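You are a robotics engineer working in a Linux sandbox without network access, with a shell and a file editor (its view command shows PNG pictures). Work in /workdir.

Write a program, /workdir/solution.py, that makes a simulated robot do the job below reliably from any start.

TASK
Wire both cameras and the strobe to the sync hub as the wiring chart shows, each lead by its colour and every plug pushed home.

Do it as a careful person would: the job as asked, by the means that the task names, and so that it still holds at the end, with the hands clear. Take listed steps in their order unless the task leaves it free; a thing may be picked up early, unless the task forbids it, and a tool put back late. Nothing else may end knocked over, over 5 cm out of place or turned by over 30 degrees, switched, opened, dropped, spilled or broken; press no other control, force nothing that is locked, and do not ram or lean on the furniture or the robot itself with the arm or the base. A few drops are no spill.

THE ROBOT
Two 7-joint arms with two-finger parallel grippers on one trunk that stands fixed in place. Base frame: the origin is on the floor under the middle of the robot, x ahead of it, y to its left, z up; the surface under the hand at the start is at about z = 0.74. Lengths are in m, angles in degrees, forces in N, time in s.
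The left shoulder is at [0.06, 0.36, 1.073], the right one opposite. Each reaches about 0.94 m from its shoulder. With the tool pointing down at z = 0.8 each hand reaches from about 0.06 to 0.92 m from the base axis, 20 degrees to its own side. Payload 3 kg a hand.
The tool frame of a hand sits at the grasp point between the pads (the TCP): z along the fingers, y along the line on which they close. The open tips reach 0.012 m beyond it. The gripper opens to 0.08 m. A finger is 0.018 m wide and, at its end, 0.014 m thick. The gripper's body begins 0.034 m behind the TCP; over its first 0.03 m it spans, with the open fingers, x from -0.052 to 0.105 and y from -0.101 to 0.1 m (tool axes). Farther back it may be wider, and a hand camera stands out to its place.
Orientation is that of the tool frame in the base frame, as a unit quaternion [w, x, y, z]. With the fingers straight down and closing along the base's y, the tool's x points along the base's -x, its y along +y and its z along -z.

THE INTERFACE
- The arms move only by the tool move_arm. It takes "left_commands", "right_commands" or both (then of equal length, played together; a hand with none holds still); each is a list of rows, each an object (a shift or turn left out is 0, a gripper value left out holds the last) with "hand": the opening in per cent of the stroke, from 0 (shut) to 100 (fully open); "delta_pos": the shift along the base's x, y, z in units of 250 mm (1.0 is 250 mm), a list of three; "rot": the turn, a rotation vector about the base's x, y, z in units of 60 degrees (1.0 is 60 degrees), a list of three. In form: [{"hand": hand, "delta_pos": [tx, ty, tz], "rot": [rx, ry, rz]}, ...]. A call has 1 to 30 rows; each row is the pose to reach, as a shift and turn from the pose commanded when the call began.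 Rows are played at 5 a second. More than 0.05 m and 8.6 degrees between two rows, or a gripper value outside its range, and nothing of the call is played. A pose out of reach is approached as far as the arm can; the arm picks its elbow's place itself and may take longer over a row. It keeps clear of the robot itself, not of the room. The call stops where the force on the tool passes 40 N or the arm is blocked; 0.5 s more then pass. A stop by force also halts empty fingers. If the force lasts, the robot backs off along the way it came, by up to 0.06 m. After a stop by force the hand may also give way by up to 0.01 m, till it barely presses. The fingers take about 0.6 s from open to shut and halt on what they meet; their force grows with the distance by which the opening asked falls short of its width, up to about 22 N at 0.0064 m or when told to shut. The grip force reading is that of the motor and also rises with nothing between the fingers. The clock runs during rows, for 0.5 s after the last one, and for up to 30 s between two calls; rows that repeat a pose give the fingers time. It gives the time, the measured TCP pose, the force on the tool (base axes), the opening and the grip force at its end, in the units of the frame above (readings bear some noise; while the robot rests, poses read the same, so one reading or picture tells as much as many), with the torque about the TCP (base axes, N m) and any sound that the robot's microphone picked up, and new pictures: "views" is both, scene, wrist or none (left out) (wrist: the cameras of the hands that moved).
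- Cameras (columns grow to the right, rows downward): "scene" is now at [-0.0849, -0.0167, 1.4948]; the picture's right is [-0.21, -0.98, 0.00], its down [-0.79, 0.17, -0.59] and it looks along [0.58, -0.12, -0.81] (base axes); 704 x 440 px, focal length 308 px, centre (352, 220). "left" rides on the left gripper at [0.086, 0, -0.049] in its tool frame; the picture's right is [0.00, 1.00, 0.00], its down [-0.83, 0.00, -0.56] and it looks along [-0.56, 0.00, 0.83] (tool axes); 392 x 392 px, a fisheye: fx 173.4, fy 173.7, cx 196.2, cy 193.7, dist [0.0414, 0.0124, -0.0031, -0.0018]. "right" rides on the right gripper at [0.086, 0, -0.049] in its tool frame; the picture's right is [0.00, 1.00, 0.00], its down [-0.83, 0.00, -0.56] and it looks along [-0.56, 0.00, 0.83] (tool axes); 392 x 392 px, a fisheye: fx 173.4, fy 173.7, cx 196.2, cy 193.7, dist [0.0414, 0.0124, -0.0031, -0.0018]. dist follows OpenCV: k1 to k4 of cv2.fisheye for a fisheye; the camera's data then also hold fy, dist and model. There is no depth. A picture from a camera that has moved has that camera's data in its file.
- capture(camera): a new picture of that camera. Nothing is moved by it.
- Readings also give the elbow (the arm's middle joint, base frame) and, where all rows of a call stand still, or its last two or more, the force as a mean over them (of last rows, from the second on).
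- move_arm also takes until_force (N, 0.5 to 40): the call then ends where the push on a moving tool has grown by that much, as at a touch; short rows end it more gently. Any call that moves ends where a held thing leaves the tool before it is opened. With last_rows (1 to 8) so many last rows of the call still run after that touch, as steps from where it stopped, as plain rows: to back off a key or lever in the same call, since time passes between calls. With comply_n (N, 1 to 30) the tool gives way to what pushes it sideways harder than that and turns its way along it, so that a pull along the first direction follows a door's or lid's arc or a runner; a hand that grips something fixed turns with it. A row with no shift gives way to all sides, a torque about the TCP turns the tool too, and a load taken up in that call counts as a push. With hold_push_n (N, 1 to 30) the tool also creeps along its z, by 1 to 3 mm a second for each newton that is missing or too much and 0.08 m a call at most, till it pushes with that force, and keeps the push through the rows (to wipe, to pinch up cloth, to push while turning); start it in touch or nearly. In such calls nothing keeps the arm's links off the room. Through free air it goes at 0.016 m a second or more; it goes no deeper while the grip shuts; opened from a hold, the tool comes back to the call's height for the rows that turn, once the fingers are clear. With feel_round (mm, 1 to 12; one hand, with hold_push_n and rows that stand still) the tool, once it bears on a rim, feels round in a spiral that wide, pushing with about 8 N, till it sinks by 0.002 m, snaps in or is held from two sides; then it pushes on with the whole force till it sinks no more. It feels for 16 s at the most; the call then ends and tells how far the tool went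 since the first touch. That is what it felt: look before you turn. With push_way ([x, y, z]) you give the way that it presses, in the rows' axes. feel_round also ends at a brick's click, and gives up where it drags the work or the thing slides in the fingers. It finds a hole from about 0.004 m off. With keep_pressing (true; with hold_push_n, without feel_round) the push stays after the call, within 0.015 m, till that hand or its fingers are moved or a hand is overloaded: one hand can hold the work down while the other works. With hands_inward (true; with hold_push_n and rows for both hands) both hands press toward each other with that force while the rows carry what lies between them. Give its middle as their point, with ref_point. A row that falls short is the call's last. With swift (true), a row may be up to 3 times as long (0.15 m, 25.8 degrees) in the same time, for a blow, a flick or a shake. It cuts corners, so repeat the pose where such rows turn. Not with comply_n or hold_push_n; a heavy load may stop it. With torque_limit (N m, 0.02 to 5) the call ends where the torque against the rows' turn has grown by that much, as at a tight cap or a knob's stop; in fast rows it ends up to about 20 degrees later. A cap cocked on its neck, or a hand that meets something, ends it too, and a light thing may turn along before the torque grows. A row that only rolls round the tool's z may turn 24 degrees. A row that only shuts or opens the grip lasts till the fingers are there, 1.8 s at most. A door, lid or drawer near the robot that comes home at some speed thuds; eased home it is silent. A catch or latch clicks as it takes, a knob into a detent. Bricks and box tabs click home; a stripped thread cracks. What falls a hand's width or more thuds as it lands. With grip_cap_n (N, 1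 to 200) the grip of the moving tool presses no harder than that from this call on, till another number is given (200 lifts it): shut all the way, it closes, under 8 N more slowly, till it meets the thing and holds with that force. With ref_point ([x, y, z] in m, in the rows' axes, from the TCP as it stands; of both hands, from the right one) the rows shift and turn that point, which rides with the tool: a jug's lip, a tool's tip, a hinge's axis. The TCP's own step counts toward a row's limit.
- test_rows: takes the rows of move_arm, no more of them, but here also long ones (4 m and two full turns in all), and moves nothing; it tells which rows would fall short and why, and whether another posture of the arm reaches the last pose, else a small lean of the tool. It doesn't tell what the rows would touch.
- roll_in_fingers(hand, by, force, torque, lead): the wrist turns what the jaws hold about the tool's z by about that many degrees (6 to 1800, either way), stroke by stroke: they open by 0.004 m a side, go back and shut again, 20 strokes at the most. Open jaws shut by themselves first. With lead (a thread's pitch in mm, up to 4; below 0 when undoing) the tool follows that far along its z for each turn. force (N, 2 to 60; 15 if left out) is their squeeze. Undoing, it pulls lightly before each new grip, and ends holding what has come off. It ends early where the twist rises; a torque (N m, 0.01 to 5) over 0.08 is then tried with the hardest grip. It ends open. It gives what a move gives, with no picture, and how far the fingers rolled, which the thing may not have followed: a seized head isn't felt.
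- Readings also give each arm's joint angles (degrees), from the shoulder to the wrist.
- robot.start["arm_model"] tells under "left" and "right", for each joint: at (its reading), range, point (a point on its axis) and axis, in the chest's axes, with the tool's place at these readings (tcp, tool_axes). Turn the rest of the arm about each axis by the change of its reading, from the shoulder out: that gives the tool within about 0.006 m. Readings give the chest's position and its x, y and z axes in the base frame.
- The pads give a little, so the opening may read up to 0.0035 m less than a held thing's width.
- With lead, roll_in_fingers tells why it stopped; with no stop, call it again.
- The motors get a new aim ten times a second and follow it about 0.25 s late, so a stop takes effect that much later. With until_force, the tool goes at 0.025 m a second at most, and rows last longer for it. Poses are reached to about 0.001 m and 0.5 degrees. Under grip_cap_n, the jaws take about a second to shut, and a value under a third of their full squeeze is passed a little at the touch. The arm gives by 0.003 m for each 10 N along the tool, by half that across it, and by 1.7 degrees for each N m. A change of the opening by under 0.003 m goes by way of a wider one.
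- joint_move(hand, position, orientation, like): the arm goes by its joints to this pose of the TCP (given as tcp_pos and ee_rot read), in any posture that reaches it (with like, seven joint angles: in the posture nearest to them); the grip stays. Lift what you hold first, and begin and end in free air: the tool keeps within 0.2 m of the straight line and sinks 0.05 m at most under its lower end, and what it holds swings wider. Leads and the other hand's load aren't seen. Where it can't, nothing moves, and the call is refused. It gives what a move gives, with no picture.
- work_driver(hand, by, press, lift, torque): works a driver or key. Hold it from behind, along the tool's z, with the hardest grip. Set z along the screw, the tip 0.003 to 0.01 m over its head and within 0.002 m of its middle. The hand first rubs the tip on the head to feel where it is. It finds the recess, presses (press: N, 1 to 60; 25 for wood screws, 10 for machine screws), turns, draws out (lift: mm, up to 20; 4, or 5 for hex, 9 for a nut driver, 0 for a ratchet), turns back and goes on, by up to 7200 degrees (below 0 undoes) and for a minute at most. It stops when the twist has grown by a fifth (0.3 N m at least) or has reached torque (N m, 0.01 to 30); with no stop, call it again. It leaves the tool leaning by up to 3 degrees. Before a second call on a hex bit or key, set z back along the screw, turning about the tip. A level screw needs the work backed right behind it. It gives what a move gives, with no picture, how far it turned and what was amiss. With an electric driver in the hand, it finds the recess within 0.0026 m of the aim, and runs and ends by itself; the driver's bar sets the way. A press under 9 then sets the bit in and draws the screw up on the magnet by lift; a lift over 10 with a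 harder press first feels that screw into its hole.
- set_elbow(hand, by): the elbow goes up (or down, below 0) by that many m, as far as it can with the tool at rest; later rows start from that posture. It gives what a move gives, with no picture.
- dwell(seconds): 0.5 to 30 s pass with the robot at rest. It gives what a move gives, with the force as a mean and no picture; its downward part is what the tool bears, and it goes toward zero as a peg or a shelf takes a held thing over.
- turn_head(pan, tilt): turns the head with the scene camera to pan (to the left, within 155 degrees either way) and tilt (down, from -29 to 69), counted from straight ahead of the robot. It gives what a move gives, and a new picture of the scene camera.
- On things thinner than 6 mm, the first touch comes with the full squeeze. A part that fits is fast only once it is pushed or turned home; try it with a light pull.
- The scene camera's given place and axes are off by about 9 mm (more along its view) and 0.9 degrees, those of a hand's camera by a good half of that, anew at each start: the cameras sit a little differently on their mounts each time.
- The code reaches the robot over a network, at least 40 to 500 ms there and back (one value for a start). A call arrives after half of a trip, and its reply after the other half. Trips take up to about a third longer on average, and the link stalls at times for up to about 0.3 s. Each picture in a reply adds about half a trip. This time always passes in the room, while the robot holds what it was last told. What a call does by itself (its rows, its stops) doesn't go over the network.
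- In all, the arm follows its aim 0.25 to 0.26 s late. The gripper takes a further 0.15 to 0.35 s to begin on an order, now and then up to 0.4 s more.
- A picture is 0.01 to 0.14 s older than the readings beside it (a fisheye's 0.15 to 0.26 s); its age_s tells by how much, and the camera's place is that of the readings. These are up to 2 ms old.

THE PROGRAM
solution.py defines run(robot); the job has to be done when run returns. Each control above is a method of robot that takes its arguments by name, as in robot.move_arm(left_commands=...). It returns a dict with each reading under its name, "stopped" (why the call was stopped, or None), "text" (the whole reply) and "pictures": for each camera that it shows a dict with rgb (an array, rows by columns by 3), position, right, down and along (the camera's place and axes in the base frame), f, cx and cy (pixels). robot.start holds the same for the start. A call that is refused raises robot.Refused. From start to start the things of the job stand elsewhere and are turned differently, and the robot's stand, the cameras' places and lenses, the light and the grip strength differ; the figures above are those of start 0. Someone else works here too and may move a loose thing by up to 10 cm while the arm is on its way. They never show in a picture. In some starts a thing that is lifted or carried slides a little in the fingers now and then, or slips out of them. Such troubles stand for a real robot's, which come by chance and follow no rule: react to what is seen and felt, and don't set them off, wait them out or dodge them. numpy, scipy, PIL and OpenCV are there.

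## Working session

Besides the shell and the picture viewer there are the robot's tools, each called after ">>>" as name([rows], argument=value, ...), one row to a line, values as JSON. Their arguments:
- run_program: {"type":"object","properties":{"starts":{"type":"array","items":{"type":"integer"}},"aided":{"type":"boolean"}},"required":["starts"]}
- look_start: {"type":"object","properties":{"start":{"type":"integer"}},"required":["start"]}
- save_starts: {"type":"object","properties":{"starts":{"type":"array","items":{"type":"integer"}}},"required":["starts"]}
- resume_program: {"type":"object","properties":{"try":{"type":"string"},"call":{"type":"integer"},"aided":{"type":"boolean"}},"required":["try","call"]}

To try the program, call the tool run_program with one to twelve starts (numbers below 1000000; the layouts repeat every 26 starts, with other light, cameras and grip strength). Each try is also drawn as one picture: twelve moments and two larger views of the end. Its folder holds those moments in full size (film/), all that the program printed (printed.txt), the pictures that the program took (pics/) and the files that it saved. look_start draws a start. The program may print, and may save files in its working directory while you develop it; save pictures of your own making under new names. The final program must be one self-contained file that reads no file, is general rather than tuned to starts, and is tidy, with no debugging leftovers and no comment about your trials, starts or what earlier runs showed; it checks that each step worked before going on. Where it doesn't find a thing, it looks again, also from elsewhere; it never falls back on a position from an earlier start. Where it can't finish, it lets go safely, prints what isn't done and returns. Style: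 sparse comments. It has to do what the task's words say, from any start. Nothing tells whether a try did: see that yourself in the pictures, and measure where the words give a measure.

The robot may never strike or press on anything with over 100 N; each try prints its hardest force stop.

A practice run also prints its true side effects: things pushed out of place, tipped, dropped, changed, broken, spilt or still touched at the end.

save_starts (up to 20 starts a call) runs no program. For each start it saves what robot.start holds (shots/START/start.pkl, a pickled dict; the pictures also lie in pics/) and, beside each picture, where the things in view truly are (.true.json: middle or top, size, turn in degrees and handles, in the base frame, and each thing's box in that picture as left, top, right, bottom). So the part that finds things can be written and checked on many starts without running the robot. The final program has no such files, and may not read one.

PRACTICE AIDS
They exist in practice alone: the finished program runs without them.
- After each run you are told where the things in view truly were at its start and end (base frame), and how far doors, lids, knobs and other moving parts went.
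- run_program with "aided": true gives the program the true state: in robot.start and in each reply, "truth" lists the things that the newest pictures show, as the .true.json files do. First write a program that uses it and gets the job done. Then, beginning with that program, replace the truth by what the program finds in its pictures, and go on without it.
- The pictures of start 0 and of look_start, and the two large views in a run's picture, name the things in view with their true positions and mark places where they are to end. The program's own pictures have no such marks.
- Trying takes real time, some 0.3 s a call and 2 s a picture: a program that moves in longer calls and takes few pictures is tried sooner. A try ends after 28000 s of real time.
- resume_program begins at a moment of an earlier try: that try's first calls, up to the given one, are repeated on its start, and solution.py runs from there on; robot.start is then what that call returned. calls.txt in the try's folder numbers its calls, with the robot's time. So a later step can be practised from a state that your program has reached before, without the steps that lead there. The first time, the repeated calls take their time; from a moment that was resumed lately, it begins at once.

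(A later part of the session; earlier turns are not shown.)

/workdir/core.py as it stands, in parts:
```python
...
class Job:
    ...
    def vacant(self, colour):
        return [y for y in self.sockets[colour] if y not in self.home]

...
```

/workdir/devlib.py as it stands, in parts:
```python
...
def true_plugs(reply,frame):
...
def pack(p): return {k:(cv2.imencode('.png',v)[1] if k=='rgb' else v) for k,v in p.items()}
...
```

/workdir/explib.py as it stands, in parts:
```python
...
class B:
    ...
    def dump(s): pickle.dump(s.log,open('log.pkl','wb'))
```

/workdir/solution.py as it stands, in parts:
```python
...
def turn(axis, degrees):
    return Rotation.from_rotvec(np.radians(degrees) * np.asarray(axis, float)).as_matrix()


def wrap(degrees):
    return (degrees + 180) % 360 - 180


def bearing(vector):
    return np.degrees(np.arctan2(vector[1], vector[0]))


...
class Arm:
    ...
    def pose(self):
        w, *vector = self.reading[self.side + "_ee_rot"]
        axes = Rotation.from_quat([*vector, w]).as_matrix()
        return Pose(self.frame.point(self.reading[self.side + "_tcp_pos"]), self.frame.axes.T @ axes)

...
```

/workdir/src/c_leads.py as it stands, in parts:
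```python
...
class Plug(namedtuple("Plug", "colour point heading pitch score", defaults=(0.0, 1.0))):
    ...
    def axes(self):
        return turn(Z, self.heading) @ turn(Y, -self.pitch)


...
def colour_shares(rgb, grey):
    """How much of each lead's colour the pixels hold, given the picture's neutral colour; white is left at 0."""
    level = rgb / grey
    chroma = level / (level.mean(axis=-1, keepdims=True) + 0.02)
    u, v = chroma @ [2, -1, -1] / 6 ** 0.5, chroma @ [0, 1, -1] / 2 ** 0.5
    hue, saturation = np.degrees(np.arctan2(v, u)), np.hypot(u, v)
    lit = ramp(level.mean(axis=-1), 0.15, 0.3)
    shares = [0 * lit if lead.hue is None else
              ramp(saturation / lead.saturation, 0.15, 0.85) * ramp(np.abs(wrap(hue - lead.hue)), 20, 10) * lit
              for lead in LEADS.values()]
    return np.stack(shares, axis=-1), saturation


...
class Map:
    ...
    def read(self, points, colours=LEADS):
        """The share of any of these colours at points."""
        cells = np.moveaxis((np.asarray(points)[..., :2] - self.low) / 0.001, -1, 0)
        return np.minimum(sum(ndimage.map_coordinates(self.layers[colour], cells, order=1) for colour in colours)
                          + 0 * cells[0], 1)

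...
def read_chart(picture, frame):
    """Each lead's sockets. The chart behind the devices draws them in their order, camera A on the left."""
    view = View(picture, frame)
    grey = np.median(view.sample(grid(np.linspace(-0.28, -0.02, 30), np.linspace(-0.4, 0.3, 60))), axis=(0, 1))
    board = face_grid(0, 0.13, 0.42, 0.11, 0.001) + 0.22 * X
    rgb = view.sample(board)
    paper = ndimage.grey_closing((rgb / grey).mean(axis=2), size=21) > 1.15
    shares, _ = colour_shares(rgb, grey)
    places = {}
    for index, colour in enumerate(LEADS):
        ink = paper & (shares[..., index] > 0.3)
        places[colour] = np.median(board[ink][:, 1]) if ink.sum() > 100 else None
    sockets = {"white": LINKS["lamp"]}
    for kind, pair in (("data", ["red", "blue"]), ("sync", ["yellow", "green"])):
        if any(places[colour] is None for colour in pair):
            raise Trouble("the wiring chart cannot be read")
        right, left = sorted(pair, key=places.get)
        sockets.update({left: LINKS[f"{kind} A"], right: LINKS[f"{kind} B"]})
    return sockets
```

```bash
cd /workdir && cat src/e_hand.py src/f_job.py; cat devlib.py build.sh
```

```text
# Room for the hand

@lru_cache(maxsize=None)
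def hand_outline(opening):
    """Points on the hand's bar, rear block and camera, and on its fingers, in tool axes."""
    bar = [[side * (0.016 + 0.25 * (back - 0.034) * (1 - abs(y) / 0.1)), y, -back]
           for side, y, back in product((-1, 1), np.linspace(-0.101, 0.101, 17), (0.034, 0.05, 0.065, 0.08))]
    block = list(product((-0.052, -0.035), (-0.017, 0, 0.017), (-0.048, -0.065, -0.08)))
    camera = list(product(np.linspace(0.03, 0.105, 6), (-0.016, 0.016), (-0.034, -0.06, -0.08)))
    fingers = [[x, side * (opening / 2 + y), z] for x, side, (y, z)
               in product((-0.009, 0.009), (-1, 1), ((0, 0.012), (0.014, 0.012), (0.025, -0.02)))]
    return np.array(bar + block + camera), np.array(fingers)


def clearance(pose, opening, filled):
    """The hand's distance from the devices, the plugs in the filled sockets and the things beside the rig."""
    body, fingers = (pose.point + points @ pose.axes.T for points in hand_outline(round(opening, 3)))
    boxes = [(0, DEVICE_DEPTH, low, high, DEVICE_HEIGHT) for low, high in DEVICES]
    boxes += [(-PLUG_BODY - PLUG_RELIEF, 0, y - 0.008, y + 0.008, SOCKET_HEIGHT) for y in filled]
    boxes += [(-1, 1, 0.39, 1, 0.04), (-1, 1, -1, -0.5, 0.02), (0.135, 1, -1, 1, 0.3)]
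    near, far, right, left, top = np.array(boxes).T
    x, y, z = np.vstack([body, fingers]).T[..., None]
    gaps = np.maximum.reduce([near - x, x - far, right - y, y - left, z - top])
    return min(gaps.min(), body[:, 2].min() - 0.014)


def finger_reach(tilt):
    """How far the fingertips' lowest edge lies below the TCP."""
    return 0.012 * np.cos(np.radians(tilt)) + 0.009 * abs(np.sin(np.radians(tilt)))


def patch(pose, along, across):
    """Points under the fingertips' middle, spread along the tool's x and y."""
    offsets = grid(along, across, 0.012).reshape(-1, 3)
    return pose.point + offsets @ pose.axes.T


def finger_prints(pose, opening):
    across = opening / 2 + np.arange(0, 0.0151, 0.003)
    return patch(pose, np.linspace(-0.01, 0.01, 6), np.concatenate([across, -across]))


class Grasp(namedtuple("Grasp", "flipped lean offset")):
    """How a hand sits on a plug.

    The hand's camera is over the tip if flipped, else over the cable. The fingers lean toward
    the tip by lean, and offset leads from the plug's middle to the TCP in the plug's axes.
    """

    def pose(self, plug):
        tilt = self.lean + plug.pitch
        return hand_pose(plug.point + plug.axes @ self.offset, plug.heading + 180 * self.flipped,
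                         -tilt if self.flipped else tilt)


def grasps(plug, filled):
    """The ways in which the hand can take a plug where it lies."""
    lead, found = LEADS[plug.colour], []
    for flipped in (False, True):
        for lean in (6, 13, 2):
            above = finger_reach(lean + plug.pitch) + 0.002 - lead.height / 2
            grasp = Grasp(flipped, lean, np.array([-0.004, 0, above]))
            if clearance(grasp.pose(plug), lead.width + FINGER_PLAY, filled) > 0.003:
                found.append(grasp)
                break
    return found


def close_views(pose):
    """Two hand poses whose camera looks down at a pose's TCP from either side."""
    yaw = bearing(-pose.axes[:, 0])
    middle = pose.point + 0.075 * direction(yaw)
    middle[2] = max(pose.point[2] + 0.07, 0.105)
    poses = [hand_pose(middle + side * direction(yaw + 90), yaw) for side in (-0.035, 0.035)]
    excess = max(0, max(pose.point[0] for pose in poses) - 0.02)
    return [shifted(pose, -excess * X) for pose in poses]


# The job

def socket_plug(colour, y):
    return Plug(colour, np.array([-PLUG_BODY / 2, y, SOCKET_HEIGHT]), 0.0)


def others(colour):
    return [other for other in LEADS if other != colour]


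class Job:
    def __init__(self, robot):
        self.robot = robot
        self.arms = [Arm(robot, side) for side in SIDES]
        self.sockets = {}
        self.home = set()
        self.tapes = ()
        self.bench = None
        self.loose = {}
        self.setbacks = []

    # Looking

    def survey(self):
        """Find the rig and the chart with the head camera, then measure the rig with both hands."""
        for arm in self.arms:
            arm.park()
        for pan, tilt in ((0, 50), (12, 44), (-12, 44), (0, 58)):
            picture = self.robot.turn_head(pan=pan, tilt=tilt)["pictures"]["scene"]
            frame, match = locate_rig(picture)
            try:
                if match < 0.35:
                    raise Trouble("the devices are not in view")
                self.sockets = read_chart(picture, frame)
                frame, mounts = calibrate([entry for arm in self.arms for entry in self.scan_faces(arm, frame)], frame)
            except Trouble as trouble:
                print(f"Looking again: {trouble}.")
                continue
            for arm in self.arms:
                arm.frame, arm.mount = frame, mounts[arm.side]
            return
        raise Trouble("the devices or the chart were not found")

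    def scan_faces(self, arm, frame):
        arm.frame = frame
        views = [(-0.055, 0.03, 0, 8), (-0.07, 0, 45, 5), (-0.055, -0.12, 0, 8), (-0.07, -0.03, -45, 5),
                 (-0.1, -0.06, -85, 0)]
        arm.jump(hand_pose([-0.11, LOOKOUTS[arm.side], 0.19], 0))
        pictures = []
        for x, outward, yaw, tilt in views:
            arm.move(hand_pose([x, LOOKOUTS[arm.side] + arm.sign * outward, 0.12], arm.sign * yaw, tilt), hold=2)
            pictures.append((arm.side, arm.look().picture))
        arm.move(shifted(arm.pose, 0.05 * Z))
        arm.park()
        return pictures

    def look_from(self, x, outward=0.0):
        """Both hands' views from above the bench."""
        for arm in sorted(self.arms, key=lambda arm: arm.pose.point[2]):
            arm.jump(hand_pose([x, LOOKOUTS[arm.side] + arm.sign * outward, 0.19], 0, -4))
        return [Sighting(arm.look(), self.tapes) for arm in self.arms]

    def take_stock(self):
        """See which plugs are in their sockets and where the others lie."""
        sightings = self.look_from(-0.125)
        if self.bench is None:
            self.tapes = Map(sightings, height=0).tapes()
            sightings = [Sighting(sighting.view, self.tapes) for sighting in sightings]
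        self.bench = Map(sightings)
        for colour, sockets in self.sockets.items():
            self.home -= {y for y in sockets if socket_share(colour, y, sightings) < 0.25}
            self.loose[colour] = self.bench.plugs(colour)[:len(self.vacant(colour))]
        missing = [colour for colour in LEADS if len(self.loose[colour]) < len(self.vacant(colour))]
        if missing:
            sightings = self.look_from(-0.04, -0.02)
            for colour, height in product(missing, (0.007, DEVICE_HEIGHT + 0.007)):
                known = self.loose[colour]
                known += [plug for plug in Map(sightings, high=(DEVICE_DEPTH, 0.39), height=height).plugs(colour)
                          if all(np.linalg.norm(plug.point - other.point) > 0.05 for other in known)]
                del known[len(self.vacant(colour)):]

    def vacant(self, colour):
        return [y for y in self.sockets[colour] if y not in self.home]

    # Choosing

    def other_end(self, plug):
        """Where the cable ends that starts at this plug, as far as known."""
        ends = [np.array([-PLUG_BODY - PLUG_RELIEF, y, SOCKET_HEIGHT]) for y in self.sockets[plug.colour] if y in self.home]
        ends += [other.point for other in self.loose[plug.colour] if np.linalg.norm(other.point - plug.point) > 0.03]
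        return ends[0] if ends else plug.point - LEADS[plug.colour].length * direction(plug.heading)

    def socket_for(self, plug):
        """The lead's left end goes to its left socket, so that the cable makes a plain loop."""
        vacant = self.vacant(plug.colour)
        return max(vacant) if plug.point[1] > self.other_end(plug)[1] else min(vacant)

    def crowding(self, plug):
        """How much of other leads lies on a plug or where the fingers go."""
        across = np.arange(-0.024, 0.0241, 0.002)
        points = plug.point + grid(np.arange(-0.016, 0.0161, 0.002), across) @ plug.axes.T
        return np.average(self.bench.read(points, others(plug.colour)).mean(axis=0), weights=0.03 - np.abs(across))

    def is_under(self, colour):
        """Whether a lead that still has to be moved lies across this one."""
        movable = [other for other in others(colour) if self.vacant(other)]
        for point, along in self.bench.cable(colour):
            ahead = point + np.outer([-0.014, -0.01, -0.007, 0.007, 0.01, 0.014], direction(along))
            if np.any((self.bench.read(ahead, [colour]) < 0.25) & (self.bench.read(ahead, movable) > 0.6)):
                return True
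        return False

    def failures(self, action, point):
        return sum(name == action.__name__ and np.linalg.norm(point - place) < 0.04 for name, place in self.setbacks)

    def options(self):
        """What could be done next, as (action, plug), the most promising first."""
        ranked = []
        for colour, plugs in self.loose.items():
            vacant = self.vacant(colour)
            under = bool(vacant) and self.is_under(colour)
            for plug in plugs:
                if not grasps(plug, self.home):
                    ranked.append((-10 + under + 5 * plug.point[0], self.draw_out, plug))
                    continue
                socket = socket_plug(colour, self.socket_for(plug)).point
                drag = max(0, np.linalg.norm(self.other_end(plug) - socket) - LEADS[colour].length)
                cost = 25 * self.crowding(plug) + 2 * under + 5 * plug.point[0] * -1 + 5 * drag - (len(vacant) == 1)
                ranked += [(cost, self.plug_in, plug), (cost + 1.5, self.move_closer, plug), (5, self.draw_out, plug)]
            if len(plugs) < len(vacant):
                ranked += [(4, self.draw_out, plug) for plug in self.hidden_end(colour)]
        ranked = [(cost + 3 * self.failures(action, plug.point), action, plug) for cost, action, plug in ranked]
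        return [entry[1:] for entry in sorted(ranked, key=lambda entry: entry[0])]

    def hidden_end(self, colour):
        """A guess at an unseen plug: past the piece of cable that is farthest from the known end."""
        spots = self.bench.cable(colour)
        if not spots:
            return []
        known = [plug.point for plug in self.loose[colour]]
        known += [socket_plug(colour, y).point for y in self.sockets[colour] if y in self.home]
        origin = known[0] if known else spots[0][0]
        point, along = max(spots, key=lambda spot: np.linalg.norm(spot[0] - origin))
        heading = along if (point - origin) @ direction(along) > 0 else along + 180
        return [Plug(colour, point + 0.03 * direction(heading), heading, score=0)]

    def free_place(self, plug, y):
        """The clearest place for a plug on the open bench, near y."""
        def cost(point):
            return 2 * self.crowding(plug._replace(point=point, pitch=0)) + 0.7 * abs(point[1] - y) + 0.4 * abs(point[0] + 0.15)

        places = grid(np.arange(-0.25, -0.134, 0.005), np.clip(y + np.arange(-0.03, 0.031, 0.015), -0.4, 0.3), 0.007)
        return min(places.reshape(-1, 3), key=cost)

    def choose_arm(self, routes):
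        """Of (poses, label) pairs, the one that an arm can follow best: arm, first posture, poses and label."""
        plans = [(*arm.plan(poses), arm, poses, label) for arm in self.arms for poses, label in routes]
        if not plans or min(plan[0] for plan in plans) == np.inf:
            raise Unfeasible
        _, joints, arm, poses, label = min(plans, key=lambda plan: plan[0])
        return arm, joints, poses, label

    # Handling

    def approach(self, arm, pose, joints, grip):
        for other in self.arms:
            if other is not arm:
                other.park()
        arm.jump(pose, joints)
        arm.grip = grip

    def hover(self, pose):
        """A pose above the open bench from which to go to another."""
        return hand_pose([min(pose.point[0], -0.11), pose.point[1], 0.16], bearing(-pose.axes[:, 0]))

    def carry_route(self, plug, grasp, goal):
        """Hand poses that lift a plug and bring it over goal, turning it the way that keeps its cable uncurled."""
        end = self.other_end(plug)
        natural = 90 if self.socket_for(plug) == max(self.sockets[plug.colour]) else -90
        chord = natural + wrap(bearing(plug.point - end) - natural)
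        heading = chord + wrap(plug.heading - chord)
        height = max(plug.point[2] + 0.025, 0.066)
        stops = [plug.point * [1, 1, 0] + height * Z, goal.point * [1, 1, 0] + 0.066 * Z]
        if plug.point[2] > DEVICE_HEIGHT:
            stops.insert(1, np.array([-0.08, plug.point[1], height]))
        elif np.linalg.norm(end - goal.point) > LEADS[plug.colour].length + 0.03 and len(self.vacant(plug.colour)) == 2:
            stops.insert(1, np.array([-0.19, goal.point[1] + 0.03 * np.sign(goal.point[1] - end[1]), height]))
        shares = np.linspace(0, 1, 7)
        points = np.array([np.interp(shares, np.linspace(0, 1, len(stops)), line) for line in np.transpose(stops)]).T
        return [grasp.pose(Plug(plug.colour, point, heading + share ** (len(stops) - 1) * (goal.heading - heading),
                                plug.pitch * (share == 0))) for point, share in zip(points, shares)]

    def fetch(self, plug, goal):
        """Take a plug and bring it to a goal pose. Gives the arm and its grasp."""
        lead = LEADS[plug.colour]
        routes = []
        for grasp in grasps(plug, self.home):
            pose = grasp.pose(plug)
            routes.append(([self.hover(pose), *close_views(pose), pose, *self.carry_route(plug, grasp, goal),
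                            grasp.pose(goal), shifted(grasp.pose(goal), 0.03 * X)], grasp.flipped))
        arm, joints, poses, flipped = self.choose_arm(routes)
        self.approach(arm, poses[0], joints, lead.width + FINGER_PLAY)
        sightings = []
        for pose in poses[1:3]:
            arm.move(pose, hold=2)
            sightings.append(Sighting(arm.look(), self.tapes))
        plug = sight_plug(plug, sightings)
        grasp = next((grasp for grasp in grasps(plug, self.home) if grasp.flipped == flipped), None)
        if grasp is None:
            raise Trouble(f"there is no room to take the {plug.colour} plug")
        grasp = self.grip_plug(arm, plug, grasp, sightings)
        route = self.carry_route(plug, grasp, goal)
        arm.move(route[0], step=0.02)
        arm.move(*route[1:], step=0.025)
        if arm.opening < lead.width - 0.003:
            raise Trouble(f"the {plug.colour} plug slipped out")
        return arm, grasp

    def grip_plug(self, arm, plug, grasp, sightings):
        """Shut the fingers on a plug, passing over a cable that lies beside it. Gives the grasp as it is."""
        lead = LEADS[plug.colour]
        pose = grasp.pose(plug)
        maps = [Map([sighting], plug.point - 0.04, plug.point + 0.04, plug.point[2] - 0.003) for sighting in sightings]
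        beside = max(np.percentile(nearby.read(finger_prints(pose, lead.width), others(plug.colour)), 93) for nearby in maps)
        if beside > 0.5:
            pose = shifted(pose, 0.0022 * Z)
        above = Pose(pose.point * [1, 1, 0] + Z * arm.pose.point[2], pose.axes)
        arm.move(above, shifted(pose, 0.018 * Z), step=0.03, hold=1)
        self.set_down(arm, pose, f"the {plug.colour} plug")
        arm.move(grip=0, hold=2)
        if abs(arm.opening - (lead.width - 0.0004)) > 0.0012:
            raise Trouble(f"the fingers do not hold the {plug.colour} plug squarely ({1000 * arm.opening:.1f} mm)")
        return grasp._replace(offset=(arm.pose.point - plug.point) @ plug.axes * [1, 0, 1])

    def set_down(self, arm, pose, what):
        """Lower the open fingers gently round something."""
        if arm.move(pose, step=0.003, until_force=3):
            if arm.pose.point[2] > pose.point[2] + 0.003:
                raise Trouble(f"something is in the way at {what}")
            arm.move(shifted(arm.pose, 0.0005 * Z))

    def let_go(self, arm):
        """Open a little and rise clear of the devices."""
        arm.move(grip=min(max(arm.opening + 0.007, arm.grip), STROKE), hold=2)
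        point, axes = arm.pose
        arm.move(Pose(np.array([point[0], point[1], max(point[2] + 0.02, 0.115)]), axes),
                 Pose(np.array([min(point[0], -0.09), point[1], max(point[2] + 0.02, 0.15)]), axes), step=0.03)

    def plug_in(self, plug):
        y, lead = self.socket_for(plug), LEADS[plug.colour]
        seated = socket_plug(plug.colour, y)
        before = seated._replace(point=seated.point - (lead.pin + 0.012) * X)
        arm, grasp = self.fetch(plug, before)
        arm.move(grasp.pose(before), shifted(grasp.pose(before), 0.007 * X), step=0.015, hold=1)
        if not self.push_home(arm, grasp.pose(seated)):
            arm.move(grasp.pose(before), step=0.01)
            self.lay_down(arm, grasp, plug._replace(point=self.free_place(before, y), heading=0.0))
            raise Trouble(f"the {plug.colour} plug did not go home")
        self.home.add(y)
        self.let_go(arm)
        print(f"The {plug.colour} plug is home, {len(self.home)} of 10.")

    def push_home(self, arm, seat):
        """Feel a held plug into its socket and tell whether it has latched."""
        arm.move(shifted(seat, 0.003 * X), step=0.003, until_force=6)
        snapped = "snap" in arm.reading["text"]
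        for width in (4, 7):
            arm.play([arm.pose] * 4, hold_push_n=15, push_way=arm.frame.axes[:, 0].tolist(), feel_round=width)
            snapped |= "snap" in arm.reading["text"]
            if snapped:
                return True
            if abs(arm.pose.point[0] - seat.point[0]) < 0.003:
                return arm.move(shifted(arm.pose, -0.003 * X), step=0.0004, until_force=3)
        return False

    def lay_down(self, arm, grasp, plug):
        pose = grasp.pose(plug._replace(pitch=0.0))
        arm.move(Pose(arm.pose.point * [1, 1, 0] + 0.073 * Z, arm.pose.axes), shifted(pose, 0.06 * Z),
                 shifted(pose, 0.012 * Z), step=0.025)
        arm.move(pose, step=0.003, until_force=3)
        self.let_go(arm)

    def move_closer(self, plug):
        """Lay a plug down nearer to its socket, where another grasp or arm can take it."""
        y = self.socket_for(plug)
        goal = plug._replace(heading=45.0 if y == max(self.sockets[plug.colour]) else -45.0, pitch=0.0)
        for share in (1, 0.6, 0.3):
            goal = goal._replace(point=self.free_place(goal, plug.point[1] + share * (y - plug.point[1])))
            try:
                self.lay_down(*self.fetch(plug, goal), goal)
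                return
            except Unfeasible:
                continue
        raise Unfeasible

    def pinches(self, plug):
        """Hand poses with the plug's cable between the fingertips, however aslant: (cost, pose, opening, skew)."""
        anchors = [np.array([-0.04, y, 0]) for y in self.sockets[plug.colour] if y in self.home]
        found = []
        for point, along in self.bench.cable(plug.colour):
            distance = np.linalg.norm(point - plug.point)
            if distance < 0.038 or any(np.linalg.norm(point - anchor) < 0.1 for anchor in anchors):
                continue
            for skew, flip, tilt in product(range(-70, 71, 10), (0, 180), (0, 14)):
                opening = (0.01 + 0.018 * abs(np.sin(np.radians(skew)))) / np.cos(np.radians(skew)) + 0.003
                opening = min(opening, STROKE)
                pose = hand_pose(point * [1, 1, 0], along + skew + flip, tilt)
                pose = shifted(pose, -0.012 * pose.axes[:, 2] * [1, 1, 0] + (finger_reach(tilt) + 0.0005) * Z)
                if clearance(pose, opening, self.home) > 0.003:
                    span = np.linspace(-1, 1, 31) * (opening / 2 + 0.014)
                    foreign = self.bench.read(patch(pose, np.linspace(-0.012, 0.012, 7), span), others(plug.colour))
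                    blocked = self.bench.read(finger_prints(pose, opening + 0.004), [plug.colour])
                    cost = distance + 0.0004 * (abs(skew) + tilt) + 2 * foreign.mean() + 2 * blocked.mean()
                    found.append((cost + 0.06 * self.failures(self.pinches, pose.point), pose, opening, skew))
        return sorted(found, key=lambda entry: entry[0])

    def draw_out(self, plug):
        """Bring a plug that cannot be taken onto the open bench by its cable."""
        place = self.free_place(plug, plug.point[1])
        for cost, pose, opening, skew in [pinch for pinch in self.pinches(plug) if pinch[0] < 0.3][:12]:
            lever, pull = (pose.point - plug.point) * [1, 1, 0], (place - plug.point) * [1, 1, 0]
            stiff = ramp(np.linalg.norm(lever), 0.16, 0.06)
            end = place + stiff * lever + (1 - stiff) * np.linalg.norm(lever) * pull / (np.linalg.norm(pull) + 1e-6)
            end = np.clip(end, [-0.26, -0.42, pose.point[2] + 0.003], [-0.125, 0.32, pose.point[2] + 0.003])
            down = Pose(end, turn(Z, -skew) @ pose.axes)
            route = [self.hover(pose), shifted(pose, 0.09 * Z), pose, shifted(pose, 0.03 * Z),
                     Pose(end + 0.03 * Z, pose.axes), shifted(down, 0.03 * Z), down]
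            try:
                arm, joints, _, _ = self.choose_arm([(route, None)])
            except Unfeasible:
                continue
            self.setbacks.append(("pinches", pose.point))
            self.approach(arm, route[0], joints, opening)
            arm.move(route[1], shifted(pose, 0.015 * Z), step=0.03, hold=1)
            self.set_down(arm, pose, f"the {plug.colour} cable")
            arm.move(grip=0, hold=3)
            if not 0.001 < arm.opening < CABLE + 0.003:
                raise Trouble(f"the fingers did not catch the {plug.colour} cable ({1000 * arm.opening:.1f} mm)")
            arm.move(*route[3:], step=0.02)
            arm.move(grip=0.018)
            self.let_go(arm)
            print(f"The {plug.colour} lead is drawn out.")
            return
        self.rake(plug)

    def rake(self, plug):
        """Set the shut fingertips behind a cable that runs close to the devices and pull it away from them."""
        found = []
        for point, along in self.bench.cable(plug.colour):
            for behind in (0.009, 0.0115, 0.014):
                pose = hand_pose([point[0] + behind, point[1], finger_reach(14) + 0.0005], 0, 14)
                if point[0] > -0.08 and clearance(pose, 0, self.home) > 0.002:
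                    cost = np.linalg.norm(point - plug.point) + self.bench.read(finger_prints(pose, 0)).mean() - 10 * behind
                    cost -= 5 * min(clearance(pose, 0, self.home), 0.008)
                    found.append((cost + 0.1 * self.failures(self.rake, pose.point), pose))
        if not found:
            raise Unfeasible
        pose = min(found, key=lambda entry: entry[0])[1]
        end = Pose(np.array([-0.09, *pose.point[1:]]), pose.axes)
        arm, joints, route, _ = self.choose_arm([([self.hover(pose), shifted(pose, 0.09 * Z), pose, end], None)])
        self.setbacks.append(("rake", pose.point))
        self.approach(arm, route[0], joints, 0)
        arm.move(route[1], hold=1)
        arm.move(shifted(pose, 0.015 * Z), step=0.012, hold=1)
        self.set_down(arm, pose, f"the {plug.colour} cable")
        arm.move(Pose(np.array([*end.point[:2], arm.pose.point[2]]), end.axes), step=0.01)
        self.let_go(arm)
        print(f"The {plug.colour} lead is raked out.")

    # The whole

    def step(self):
        """Do the most promising thing that can be done."""
        for action, plug in self.options():
            try:
                action(plug)
            except Unfeasible:
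                continue
            except Trouble as trouble:
                print(f"Setback: {trouble}.")
                self.setbacks.append((action.__name__, plug.point))
                self.clear_hands()
            return
        raise Trouble("no way is found to go on")

    def clear_hands(self):
        for arm in self.arms:
            if arm.pose.point[2] < 0.14:
                self.let_go(arm)

    def work(self):
        self.survey()
        for _ in range(60):
            self.take_stock()
            if len(self.home) == 10:
                return
            self.step()


def run(robot):
    job = Job(robot)
    try:
        job.work()
    except Trouble as trouble:
        print(f"Giving up: {trouble}.")
    job.clear_hands()
    for arm in job.arms:
        arm.park()
    undone = [colour for colour in LEADS if colour not in job.sockets or job.vacant(colour)]
    print(f"Not wired: {', '.join(undone)}." if undone else "All five leads are wired.")


import pickle
PIN_=dict(red=.012,blue=.012,yellow=.013,green=.013,white=.009)
def true_plugs(reply,frame):
    o=[]
    for t in reply.get('truth',[]):
        if t['name'].endswith(' plug'):
            col=t['name'].split()[0]
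            a=np.radians(t['yaw']+90);e=np.radians(t['tilt']-90);d=np.array([np.cos(a)*np.cos(e),np.sin(a)*np.cos(e),np.sin(e)])
            c=frame.point(np.array(t['centre'])+d*(.01-PIN_[col])/2);d=d@frame.axes
            o.append((col,c,bearing(d),t['tilt']-90))
    return o
def pack(p): return {k:(cv2.imencode('.png',v)[1] if k=='rgb' else v) for k,v in p.items()}
def unpack(p): return {k:(cv2.imdecode(v,1) if k=='rgb' else v) for k,v in p.items()}
#!/bin/bash
cat src/*.py > core.py; cat devlib.py >> core.py
```

```bash
cd /workdir && cat t8.py data.py exp3.py && ./build.sh && python t8.py
```

```text
from data import *
import cam
ims=[]
for k,D in load_all().items():
    p=unpack(D['scene']);f=Frame(*D['rough'])
    try: print(k,{c:v[0] for c,v in read_chart(p,f).items()})
    except Trouble as e: print(k,e)
    view=View(p,f);grey = np.median(view.sample(grid(np.linspace(-0.28, -0.02, 30), np.linspace(-0.4, 0.3, 60))), axis=(0, 1))
    board = face_grid(0, 0.13, 0.42, 0.11, 0.001) + 0.22 * X;rgb=view.sample(board)
    paper = ndimage.grey_closing((rgb / grey).mean(axis=2), size=21) > 1.15
    sh,_=colour_shares(rgb,grey)
    from t7 import PAL
    m=sum(((sh[...,i]>.3)&paper)[...,None]*np.array(PAL[c]) for i,c in enumerate(LEADS))+paper[...,None]*40
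    ims.append(np.hstack([rgb,m]).clip(0,255).astype(np.uint8))
cam.save('v/a.png',cv2.resize(np.vstack(ims),None,fx=.7,fy=.7,interpolation=cv2.INTER_AREA))
from core import *
import glob,os
def load_all():
    out={}
    for f in sorted(glob.glob('runs/0[01][09]_start*/data.pkl')):
        D=pickle.load(open(f,'rb'))
        if 'frame' not in D: continue
        fr=Frame(*D['frame']);n=len(D['cal'])//2
        D['looks']=[View(unpack(D['cal'][i][1]),fr,D['mounts'][D['cal'][i][0]]) for i in (0,n)]
        D['closes']=[(col,c,h,pitch,rev,View(unpack(a),fr,D['mounts'][s]),View(unpack(b),fr,D['mounts'][s]),T) for s,col,c,h,pitch,rev,a,b,T in D['close']]
        out[f.split('/')[1]]=D
    return out


def run(robot):
    np.set_printoptions(precision=4,suppress=True,linewidth=150)
    arms={s:Arm(robot,s) for s in SIDES}
    D={}
    for a in arms.values(): a.park()
    robot.turn_head(pan=0,tilt=50)
    r=robot.capture(camera='scene');D['scene']=pack(r['pictures']['scene'])
    frame,m=locate_rig(r['pictures']['scene']);D['rough']=frame.values;D['match']=m
    pics=[]
    for a in arms.values():
        a.frame=frame;s=a.sign;y=.13 if s>0 else -.23
        a.jump(hand_pose([-.115,y,.19],0))
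        pics.append((a.side,a.look().picture))
        for x,dy,yaw,tilt in((-.055,.03,0,8),(-.07,.0,45,5),(-.055,-.12,0,8),(-.07,-.03,-45,5),(-.1,-.06,-85,0)):
            a.move(hand_pose([x,y+s*dy,.12],s*yaw,tilt),hold=2)
            pics.append((a.side,a.look().picture))
        a.park()
    D['cal']=[(s,pack(p)) for s,p in pics]
    try: frame,mounts=calibrate(pics,frame)
    except Trouble as e:
        print('CAL FAIL',e);pickle.dump(D,open('data.pkl','wb'));return
    D['frame']=frame.values;D['mounts']=mounts
    for a in arms.values(): a.frame=frame;a.mount=mounts[a.side]
    D['truth']=T=true_plugs(r,frame);D['close']=[]
    rng=np.random.default_rng(int(frame.values[0]*1e5))
    for a in arms.values():
        mine=[t for t in T if (t[1][1]+frame.values[1])*a.sign>-.03 and t[1][0]<-.115]
        mine.sort(key=lambda t:rng.random()-(t[0]=='white')*.5)
        for col,c,h,pitch in mine[:1]:
            for rev in rng.permutation(2):
                yaw,tilt=h+180*rev,8*(1-2*rev)
                side=direction(h+90);side*=-np.sign(side[0])
                A=hand_pose([*(c+direction(yaw)*.07+side*.03)[:2],.105],yaw);Bp=hand_pose(c+[0,0,.045],yaw,tilt)
                q=a.linkage.posture(a.in_base(A),15);q2=a.linkage.posture(a.in_base(Bp),15)
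                if q is None or q2 is None or min(a.linkage.margin(q),a.linkage.margin(q2))<10: continue
                try:
                    a.jump(shifted(A,Z*.06),q);a.move(A,grip=.036,hold=2);v1=a.look();a.move(Pose(Bp.point+Z*.04,Bp.axes),Bp,hold=2);r2=robot.capture(camera=a.side)
                    D['close'].append((a.side,col,c,h,pitch,rev,pack(v1.picture),pack(r2['pictures'][a.side]),true_plugs(r2,frame)))
                except Trouble as e: print(e)
                a.move(shifted(a.pose,Z*.12))
                break
        a.park()
    print(frame.values,(D['rough']-frame.values),round(m,2))
    pickle.dump(D,open('data.pkl','wb'))
009_start27 the wiring chart cannot be read
009_start28 {'white': 0.0, 'red': 0.237, 'blue': -0.045, 'yellow': 0.193, 'green': -0.09}
010_start13 {'white': 0.0, 'red': 0.237, 'blue': -0.045, 'yellow': 0.193, 'green': -0.09}
010_start16 {'white': 0.0, 'red': 0.237, 'blue': -0.045, 'yellow': 0.193, 'green': -0.09}
010_start17 {'white': 0.0, 'red': 0.237, 'blue': -0.045, 'yellow': 0.193, 'green': -0.09}
010_start24 {'white': 0.0, 'red': 0.237, 'blue': -0.045, 'yellow': 0.193, 'green': -0.09}
010_start5 {'white': 0.0, 'red': 0.237, 'blue': -0.045, 'yellow': 0.193, 'green': -0.09}
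010_start7 {'white': 0.0, 'red': 0.237, 'blue': -0.045, 'yellow': 0.193, 'green': -0.09}
```

View /workdir/v/a.png

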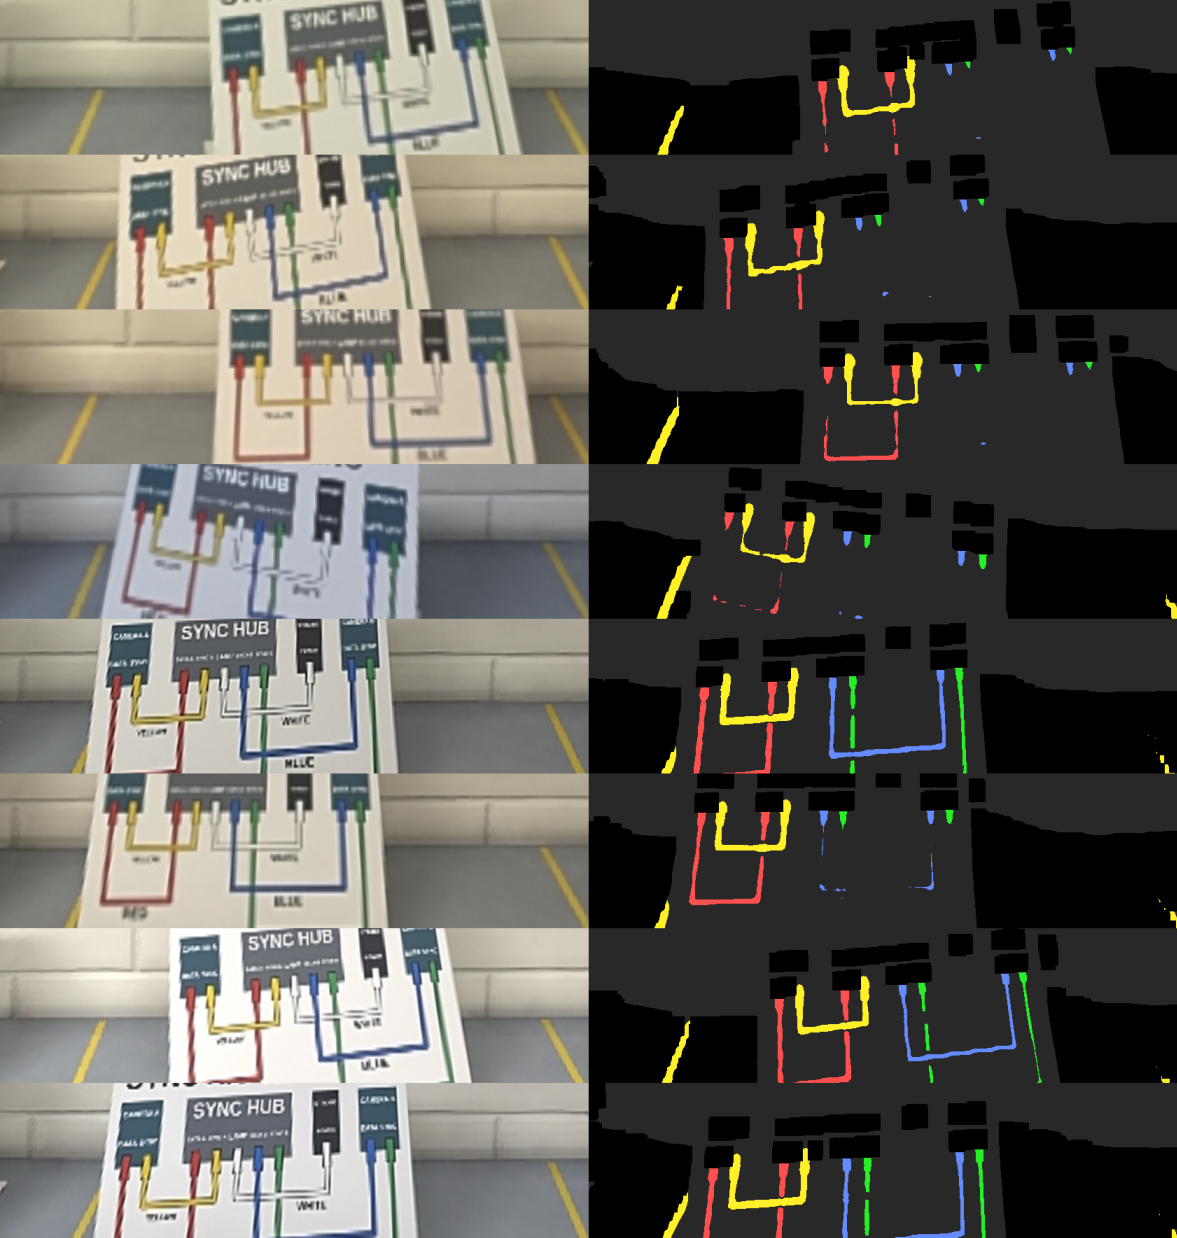

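```bash
cd /workdir && python - <<'E'
import re
p='src/c_leads.py';s=open(p).read()
s=s.replace("""    shares, _ = colour_shares(rgb, grey)
    places = {}""","""    level = rgb / grey
    shares, _ = colour_shares(level ** 2 / (level.mean(axis=2, keepdims=True) + 1e-6), 1)
    places = {}""")
open(p,'w').write(s)
p='t8.py';s=open(p).read()
s=s.replace("sh,_=colour_shares(rgb,grey)","level=rgb/grey;sh,_=colour_shares(level ** 2 / (level.mean(axis=2, keepdims=True) + 1e-6), 1);print([int(((sh[...,i]>.3)&paper).sum()) for i in range(4)])")
open(p,'w').write(s)
E
./build.sh && python t8.py
cat > devhook.py <<'E'


# ---- dev hook
import time as _time, traceback as _tb
np.set_printoptions(precision=4,suppress=True,linewidth=170)
_S={'truth':[], 'n':0, 'clock':0,'log':open('log.txt','w'),'dump':[]}
def _log(*a):
    print(f"[{_S['n']} t={_S['clock']:.0f}]",*a,file=_S['log'],flush=True)
class _Proxy:
    def __init__(s,r): s._r=r;s.start=r.start;s.Refused=r.Refused
    def __getattr__(s,name):
        f=getattr(s._r,name)
        def g(**k):
            r=f(**k);_S['n']+=1
            _S['clock']=r.get('clock',_S['clock'])
            if r.get('truth'): _S['truth']=r['truth']
            if r.get('stopped'): _log('   stopped',name,r['stopped'][:150])
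            for line in r['text'].split('\n'):
                if any(w in line for w in('sound','snap','click','felt','slid','left the','feel')): _log('   text',line[:260])
            return r
        return g
def _near(col,pt,frame):
    T=[t for t in true_plugs({'truth':_S['truth']},frame) if t[0]==col]
    return min(T,key=lambda t:np.linalg.norm(t[1]-pt)) if T else None
def _fmt(a):
    if isinstance(a,Plug): return f"<{a.colour} {a.point} h{a.heading:.0f} p{a.pitch:.0f} s{a.score:.2f}>"
    if isinstance(a,Arm): return a.side
    if isinstance(a,Grasp): return f"G(f{int(a.flipped)} l{a.lean} {a.offset})"
    if isinstance(a,Pose): return f"P({a.point} yaw{bearing(-a.axes[:,0]):.0f})"
    if isinstance(a,(list,tuple)): return '['+' '.join(map(_fmt,a[:6]))+']'
    if isinstance(a,(Sighting,Map)): return '.'
    return str(a)[:60]
def _wrap(name):
    f=getattr(Job,name)
    def g(self,*a,**k):
        t=_time.process_time()
        if name not in('take_stock',): _log(name,*map(_fmt,a))
        try: r=f(self,*a,**k)
        except Unfeasible: _log('  unfeasible',name,f'{_time.process_time()-t:.1f}s');raise
        except Trouble as e: _log('  trouble',name,e);raise
        if name=='take_stock':
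            _log('STOCK home',sorted(self.home),f'{_time.process_time()-t:.1f}s')
            for c,ps in self.loose.items():
                for p in ps:
                    n=_near(c,p.point,self.arms[0].frame)
                    _log('    ',_fmt(p),'' if n is None else f'err {1000*(p.point-n[1]).round(4)} {wrap(p.heading-n[2]):.0f}')
                if len(ps)<len(self.vacant(c)): _log('     MISSING',c)
        if name=='grip_plug': _log('  gripped',a[0].side,a[0].opening,_fmt(r))
        if name=='push_home': _log('  push',r,'off',1000*(a[0].pose.point-a[1].point),'open',a[0].opening,'F',a[0].force)
        return r
    g.__name__=name
    setattr(Job,name,g)
for _n in 'take_stock plug_in move_closer draw_out rake grip_plug push_home lay_down reseat'.split():
    if hasattr(Job,_n): _wrap(_n)
_sight=sight_plug
def sight_plug(expected,sightings,*a,**k):
    fr=_S['job'].arms[0].frame
    n=_near(expected.colour,expected.point,fr)
    _S['dump'].append((tuple(expected),[(pack(s.view.picture),s.view.position,s.view.axes) for s in sightings],n,_S['job'].tapes))
    pickle.dump(_S['dump'],open('closes.pkl','wb'))
    p=_sight(expected,sightings,*a,**k)
    if n: _log('  sight',_fmt(p),'err(along,across,up)',(1000*(p.point-n[1])@turn(Z,n[2])).round(1),f'h {wrap(p.heading-n[2]):.1f} p {p.pitch-n[3]:.1f}')
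    else: _log('  sight',_fmt(p))
    return p
_init=Job.__init__
def _i(self,robot): _init(self,robot);_S['job']=self
Job.__init__=_i
_run=run
def run(robot):
    try: _run(_Proxy(robot))
    except Exception: _log(_tb.format_exc());print(_tb.format_exc()[-600:])
    j=_S['job'];pickle.dump((j.arms[0].frame.values,[a.mount for a in j.arms],j.tapes),open('cal.pkl','wb'))
    _log('END')
E
cat > dev.sh <<'E'
#!/bin/bash
./build.sh; cat src/*.py devlib.py devhook.py > solution.py
E
chmod +x dev.sh; ./dev.sh
```

```text
009_start27 {'white': 0.0, 'red': 0.237, 'blue': -0.045, 'yellow': 0.193, 'green': -0.09}
[2337, 737, 4982, 190]
009_start28 {'white': 0.0, 'red': 0.237, 'blue': -0.045, 'yellow': 0.193, 'green': -0.09}
[2102, 753, 4027, 269]
010_start13 {'white': 0.0, 'red': 0.237, 'blue': -0.045, 'yellow': 0.193, 'green': -0.09}
[3611, 857, 5272, 219]
010_start16 {'white': 0.0, 'red': 0.237, 'blue': -0.045, 'yellow': 0.193, 'green': -0.09}
[3314, 1376, 5014, 779]
010_start17 {'white': 0.0, 'red': 0.237, 'blue': -0.045, 'yellow': 0.193, 'green': -0.09}
[3013, 3358, 4590, 1922]
010_start24 {'white': 0.0, 'red': 0.237, 'blue': -0.045, 'yellow': 0.193, 'green': -0.09}
[3860, 2861, 4545, 609]
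010_start5 {'white': 0.0, 'red': 0.237, 'blue': -0.045, 'yellow': 0.193, 'green': -0.09}
[2927, 2839, 4022, 1631]
010_start7 {'white': 0.0, 'red': 0.237, 'blue': -0.045, 'yellow': 0.193, 'green': -0.09}
[2160, 2603, 4346, 1762]
```

>>> run_program(starts=[23,21], aided=true)

```text
start 23: the program ran to its end; ended at 129 s after 59 calls; force stops 0; side effects: none; picture: runs/011_start23/film.png
truly, at the start (base frame, m): red lead middle [0.39, 0.11, 0.743]; red plug middle [0.405, 0.283, 0.747], turned -5.0 degrees; red plug middle [0.375, -0.063, 0.747], turned 175.0 degrees; green lead middle [0.407, -0.085, 0.743]; green plug middle [0.432, 0.118, 0.746], turned -7.0 degrees; green plug middle [0.383, -0.287, 0.746], turned 173.0 degrees; white lead middle [0.474, -0.036, 0.743]; white plug middle [0.474, 0.151, 0.746], turned 0.0 degrees; white plug middle [0.471, -0.223, 0.746], turned 180.0 degrees; blue lead middle [0.521, -0.131, 0.743]; blue plug middle [0.511, 0.072, 0.747], turned 3.0 degrees; blue plug middle [0.531, -0.334, 0.747], turned -177.0 degrees; yellow lead middle [0.561, 0.049, 0.743]; yellow plug middle [0.538, 0.222, 0.746], turned 8.0 degrees; yellow plug middle [0.586, -0.123, 0.746], turned -172.0 degrees; lens middle [0.515, 0.455, 0.759], turned 90.0 degrees
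truly, at the end (base frame, m): red lead middle [0.39, 0.11, 0.743]; red plug middle [0.405, 0.283, 0.747], turned -5.0 degrees; red plug middle [0.375, -0.063, 0.747], turned 175.0 degrees; green lead middle [0.402, -0.086, 0.743]; green plug middle [0.431, 0.116, 0.746], turned -9.0 degrees; green plug middle [0.382, -0.289, 0.746], turned 174.0 degrees; white lead middle [0.473, -0.035, 0.743]; white plug middle [0.474, 0.151, 0.746], turned -2.0 degrees; white plug middle [0.472, -0.222, 0.747], turned 180.0 degrees; blue lead middle [0.512, -0.132, 0.743]; blue plug middle [0.485, 0.07, 0.747], turned 5.0 degrees; blue plug middle [0.531, -0.334, 0.747], turned -177.0 degrees; yellow lead middle [0.452, 0.023, 0.745]; yellow plug middle [0.499, 0.19, 0.746], turned -19.0 degrees; yellow plug middle [0.434, -0.147, 0.746], turned -171.0 degrees; diffuser cap middle [0.435, 0.54, 0.746], turned 90.0 degrees
The yellow lead is drawn out.
Setback: the right arm fell short.
Giving up: the right arm fell short.
Not wired: red, blue, yellow, green, white.

start 21: the program ran to its end; ended at 1730 s after 811 calls; force stops 1, the hardest at 40 N; side effects: none; picture: runs/011_start21/film.png
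truly, at the start (base frame, m): red lead middle [0.415, 0.136, 0.743]; red plug middle [0.425, 0.309, 0.747], turned -8.0 degrees; red plug middle [0.41, -0.037, 0.747], turned 175.0 degrees; green lead middle [0.455, 0.182, 0.743]; green plug middle [0.442, 0.382, 0.746], turned 15.0 degrees; green plug middle [0.447, -0.021, 0.746], turned -179.0 degrees; white lead middle [0.482, 0.094, 0.743]; white plug middle [0.492, 0.281, 0.746], turned -3.0 degrees; white plug middle [0.47, -0.092, 0.746], turned 177.0 degrees; blue lead middle [0.558, 0.038, 0.743]; blue plug middle [0.53, 0.24, 0.747], turned 8.0 degrees; blue plug middle [0.586, -0.163, 0.747], turned -172.0 degrees; yellow lead middle [0.564, 0.187, 0.743]; yellow plug middle [0.543, 0.359, 0.746], turned 7.0 degrees; yellow plug middle [0.586, 0.014, 0.746], turned -173.0 degrees; lens middle [0.515, 0.555, 0.759], turned 90.0 degrees
truly, at the end (base frame, m): red lead middle [0.543, 0.31, 0.767]; red plug middle [0.632, 0.385, 0.78], turned -90.0 degrees; red plug middle [0.631, 0.239, 0.781], turned -91.0 degrees; green lead middle [0.543, -0.066, 0.765]; green plug middle [0.633, 0.058, 0.78], turned -90.0 degrees; green plug middle [0.633, -0.189, 0.78], turned -90.0 degrees; white lead middle [0.502, 0.102, 0.752]; white plug middle [0.63, 0.148, 0.781], turned -91.0 degrees; white plug middle [0.532, -0.022, 0.747], turned -133.0 degrees; blue lead middle [0.496, -0.075, 0.753]; blue plug middle [0.541, 0.061, 0.747], turned -58.0 degrees; blue plug middle [0.631, -0.143, 0.781], turned -95.0 degrees; yellow lead middle [0.545, 0.266, 0.767]; yellow plug middle [0.633, 0.341, 0.78], turned -90.0 degrees; yellow plug middle [0.633, 0.193, 0.78], turned -89.0 degrees; knurled nut middle [0.435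, 0.56, 0.748], turned 90.0 degrees
truly, parts that move: tag box left front ear turns from 90 (shut) to 0 (open) degrees: -0 at the start, -0 to -0 on the way, -0 at the end
The yellow lead is drawn out.
Setback: something is in the way at the blue cable.
The yellow lead is drawn out.
The blue lead is drawn out.
The blue plug is home, 1 of 10.
The green plug is home, 2 of 10.
Setback: the fingers do not hold the green plug squarely (10.4 mm).
The white plug is home, 3 of 10.
Setback: something is in the way at the white cable.
Setback: the fingers did not catch the white cable (0.0 mm).
The white lead is drawn out.
The white plug is home, 3 of 10.
Setback: the left arm was stopped: stopped in row 13 (left hand): the force on the tool passed its limit at 40 N (the readings are from after the stop); the commanded pose is now the measured one.
The yellow plug is home, 3 of 10.
The green plug is home, 4 of 10.
The yellow plug is home, 5 of 10.
Setback: something is in the way at the blue plug.
Setback: something is in the way at the blue plug.
The red plug is home, 6 of 10.
The red plug is home, 7 of 10.
The white plug is home, 8 of 10.
Setback: the white plug is not clearly seen.
Setback: the fingers do not hold the white plug squarely (11.3 mm).
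Setback: the fingers do not hold the white plug squarely (11.2 mm).
The white plug is home, 9 of 10.
The white lead is drawn out.
The white plug is home, 8 of 10.
Setback: the fingers did not catch the white cable (0.0 mm).
Setback: the fingers did not catch the white cable (0.0 mm).
The blue plug is home, 8 of 10.
The white lead is drawn out.
The white plug is home, 9 of 10.
The white lead is drawn out.
Setback: the fingers do not hold the white plug squarely (11.2 mm).
Setback: the white plug is not where it seemed to be.
Setback: the fingers do not hold the white plug squarely (10.8 mm).
The white plug is home, 9 of 10.
Setback: the left arm fell short.
Giving up: the left arm fell short.
Not wired: white.
```

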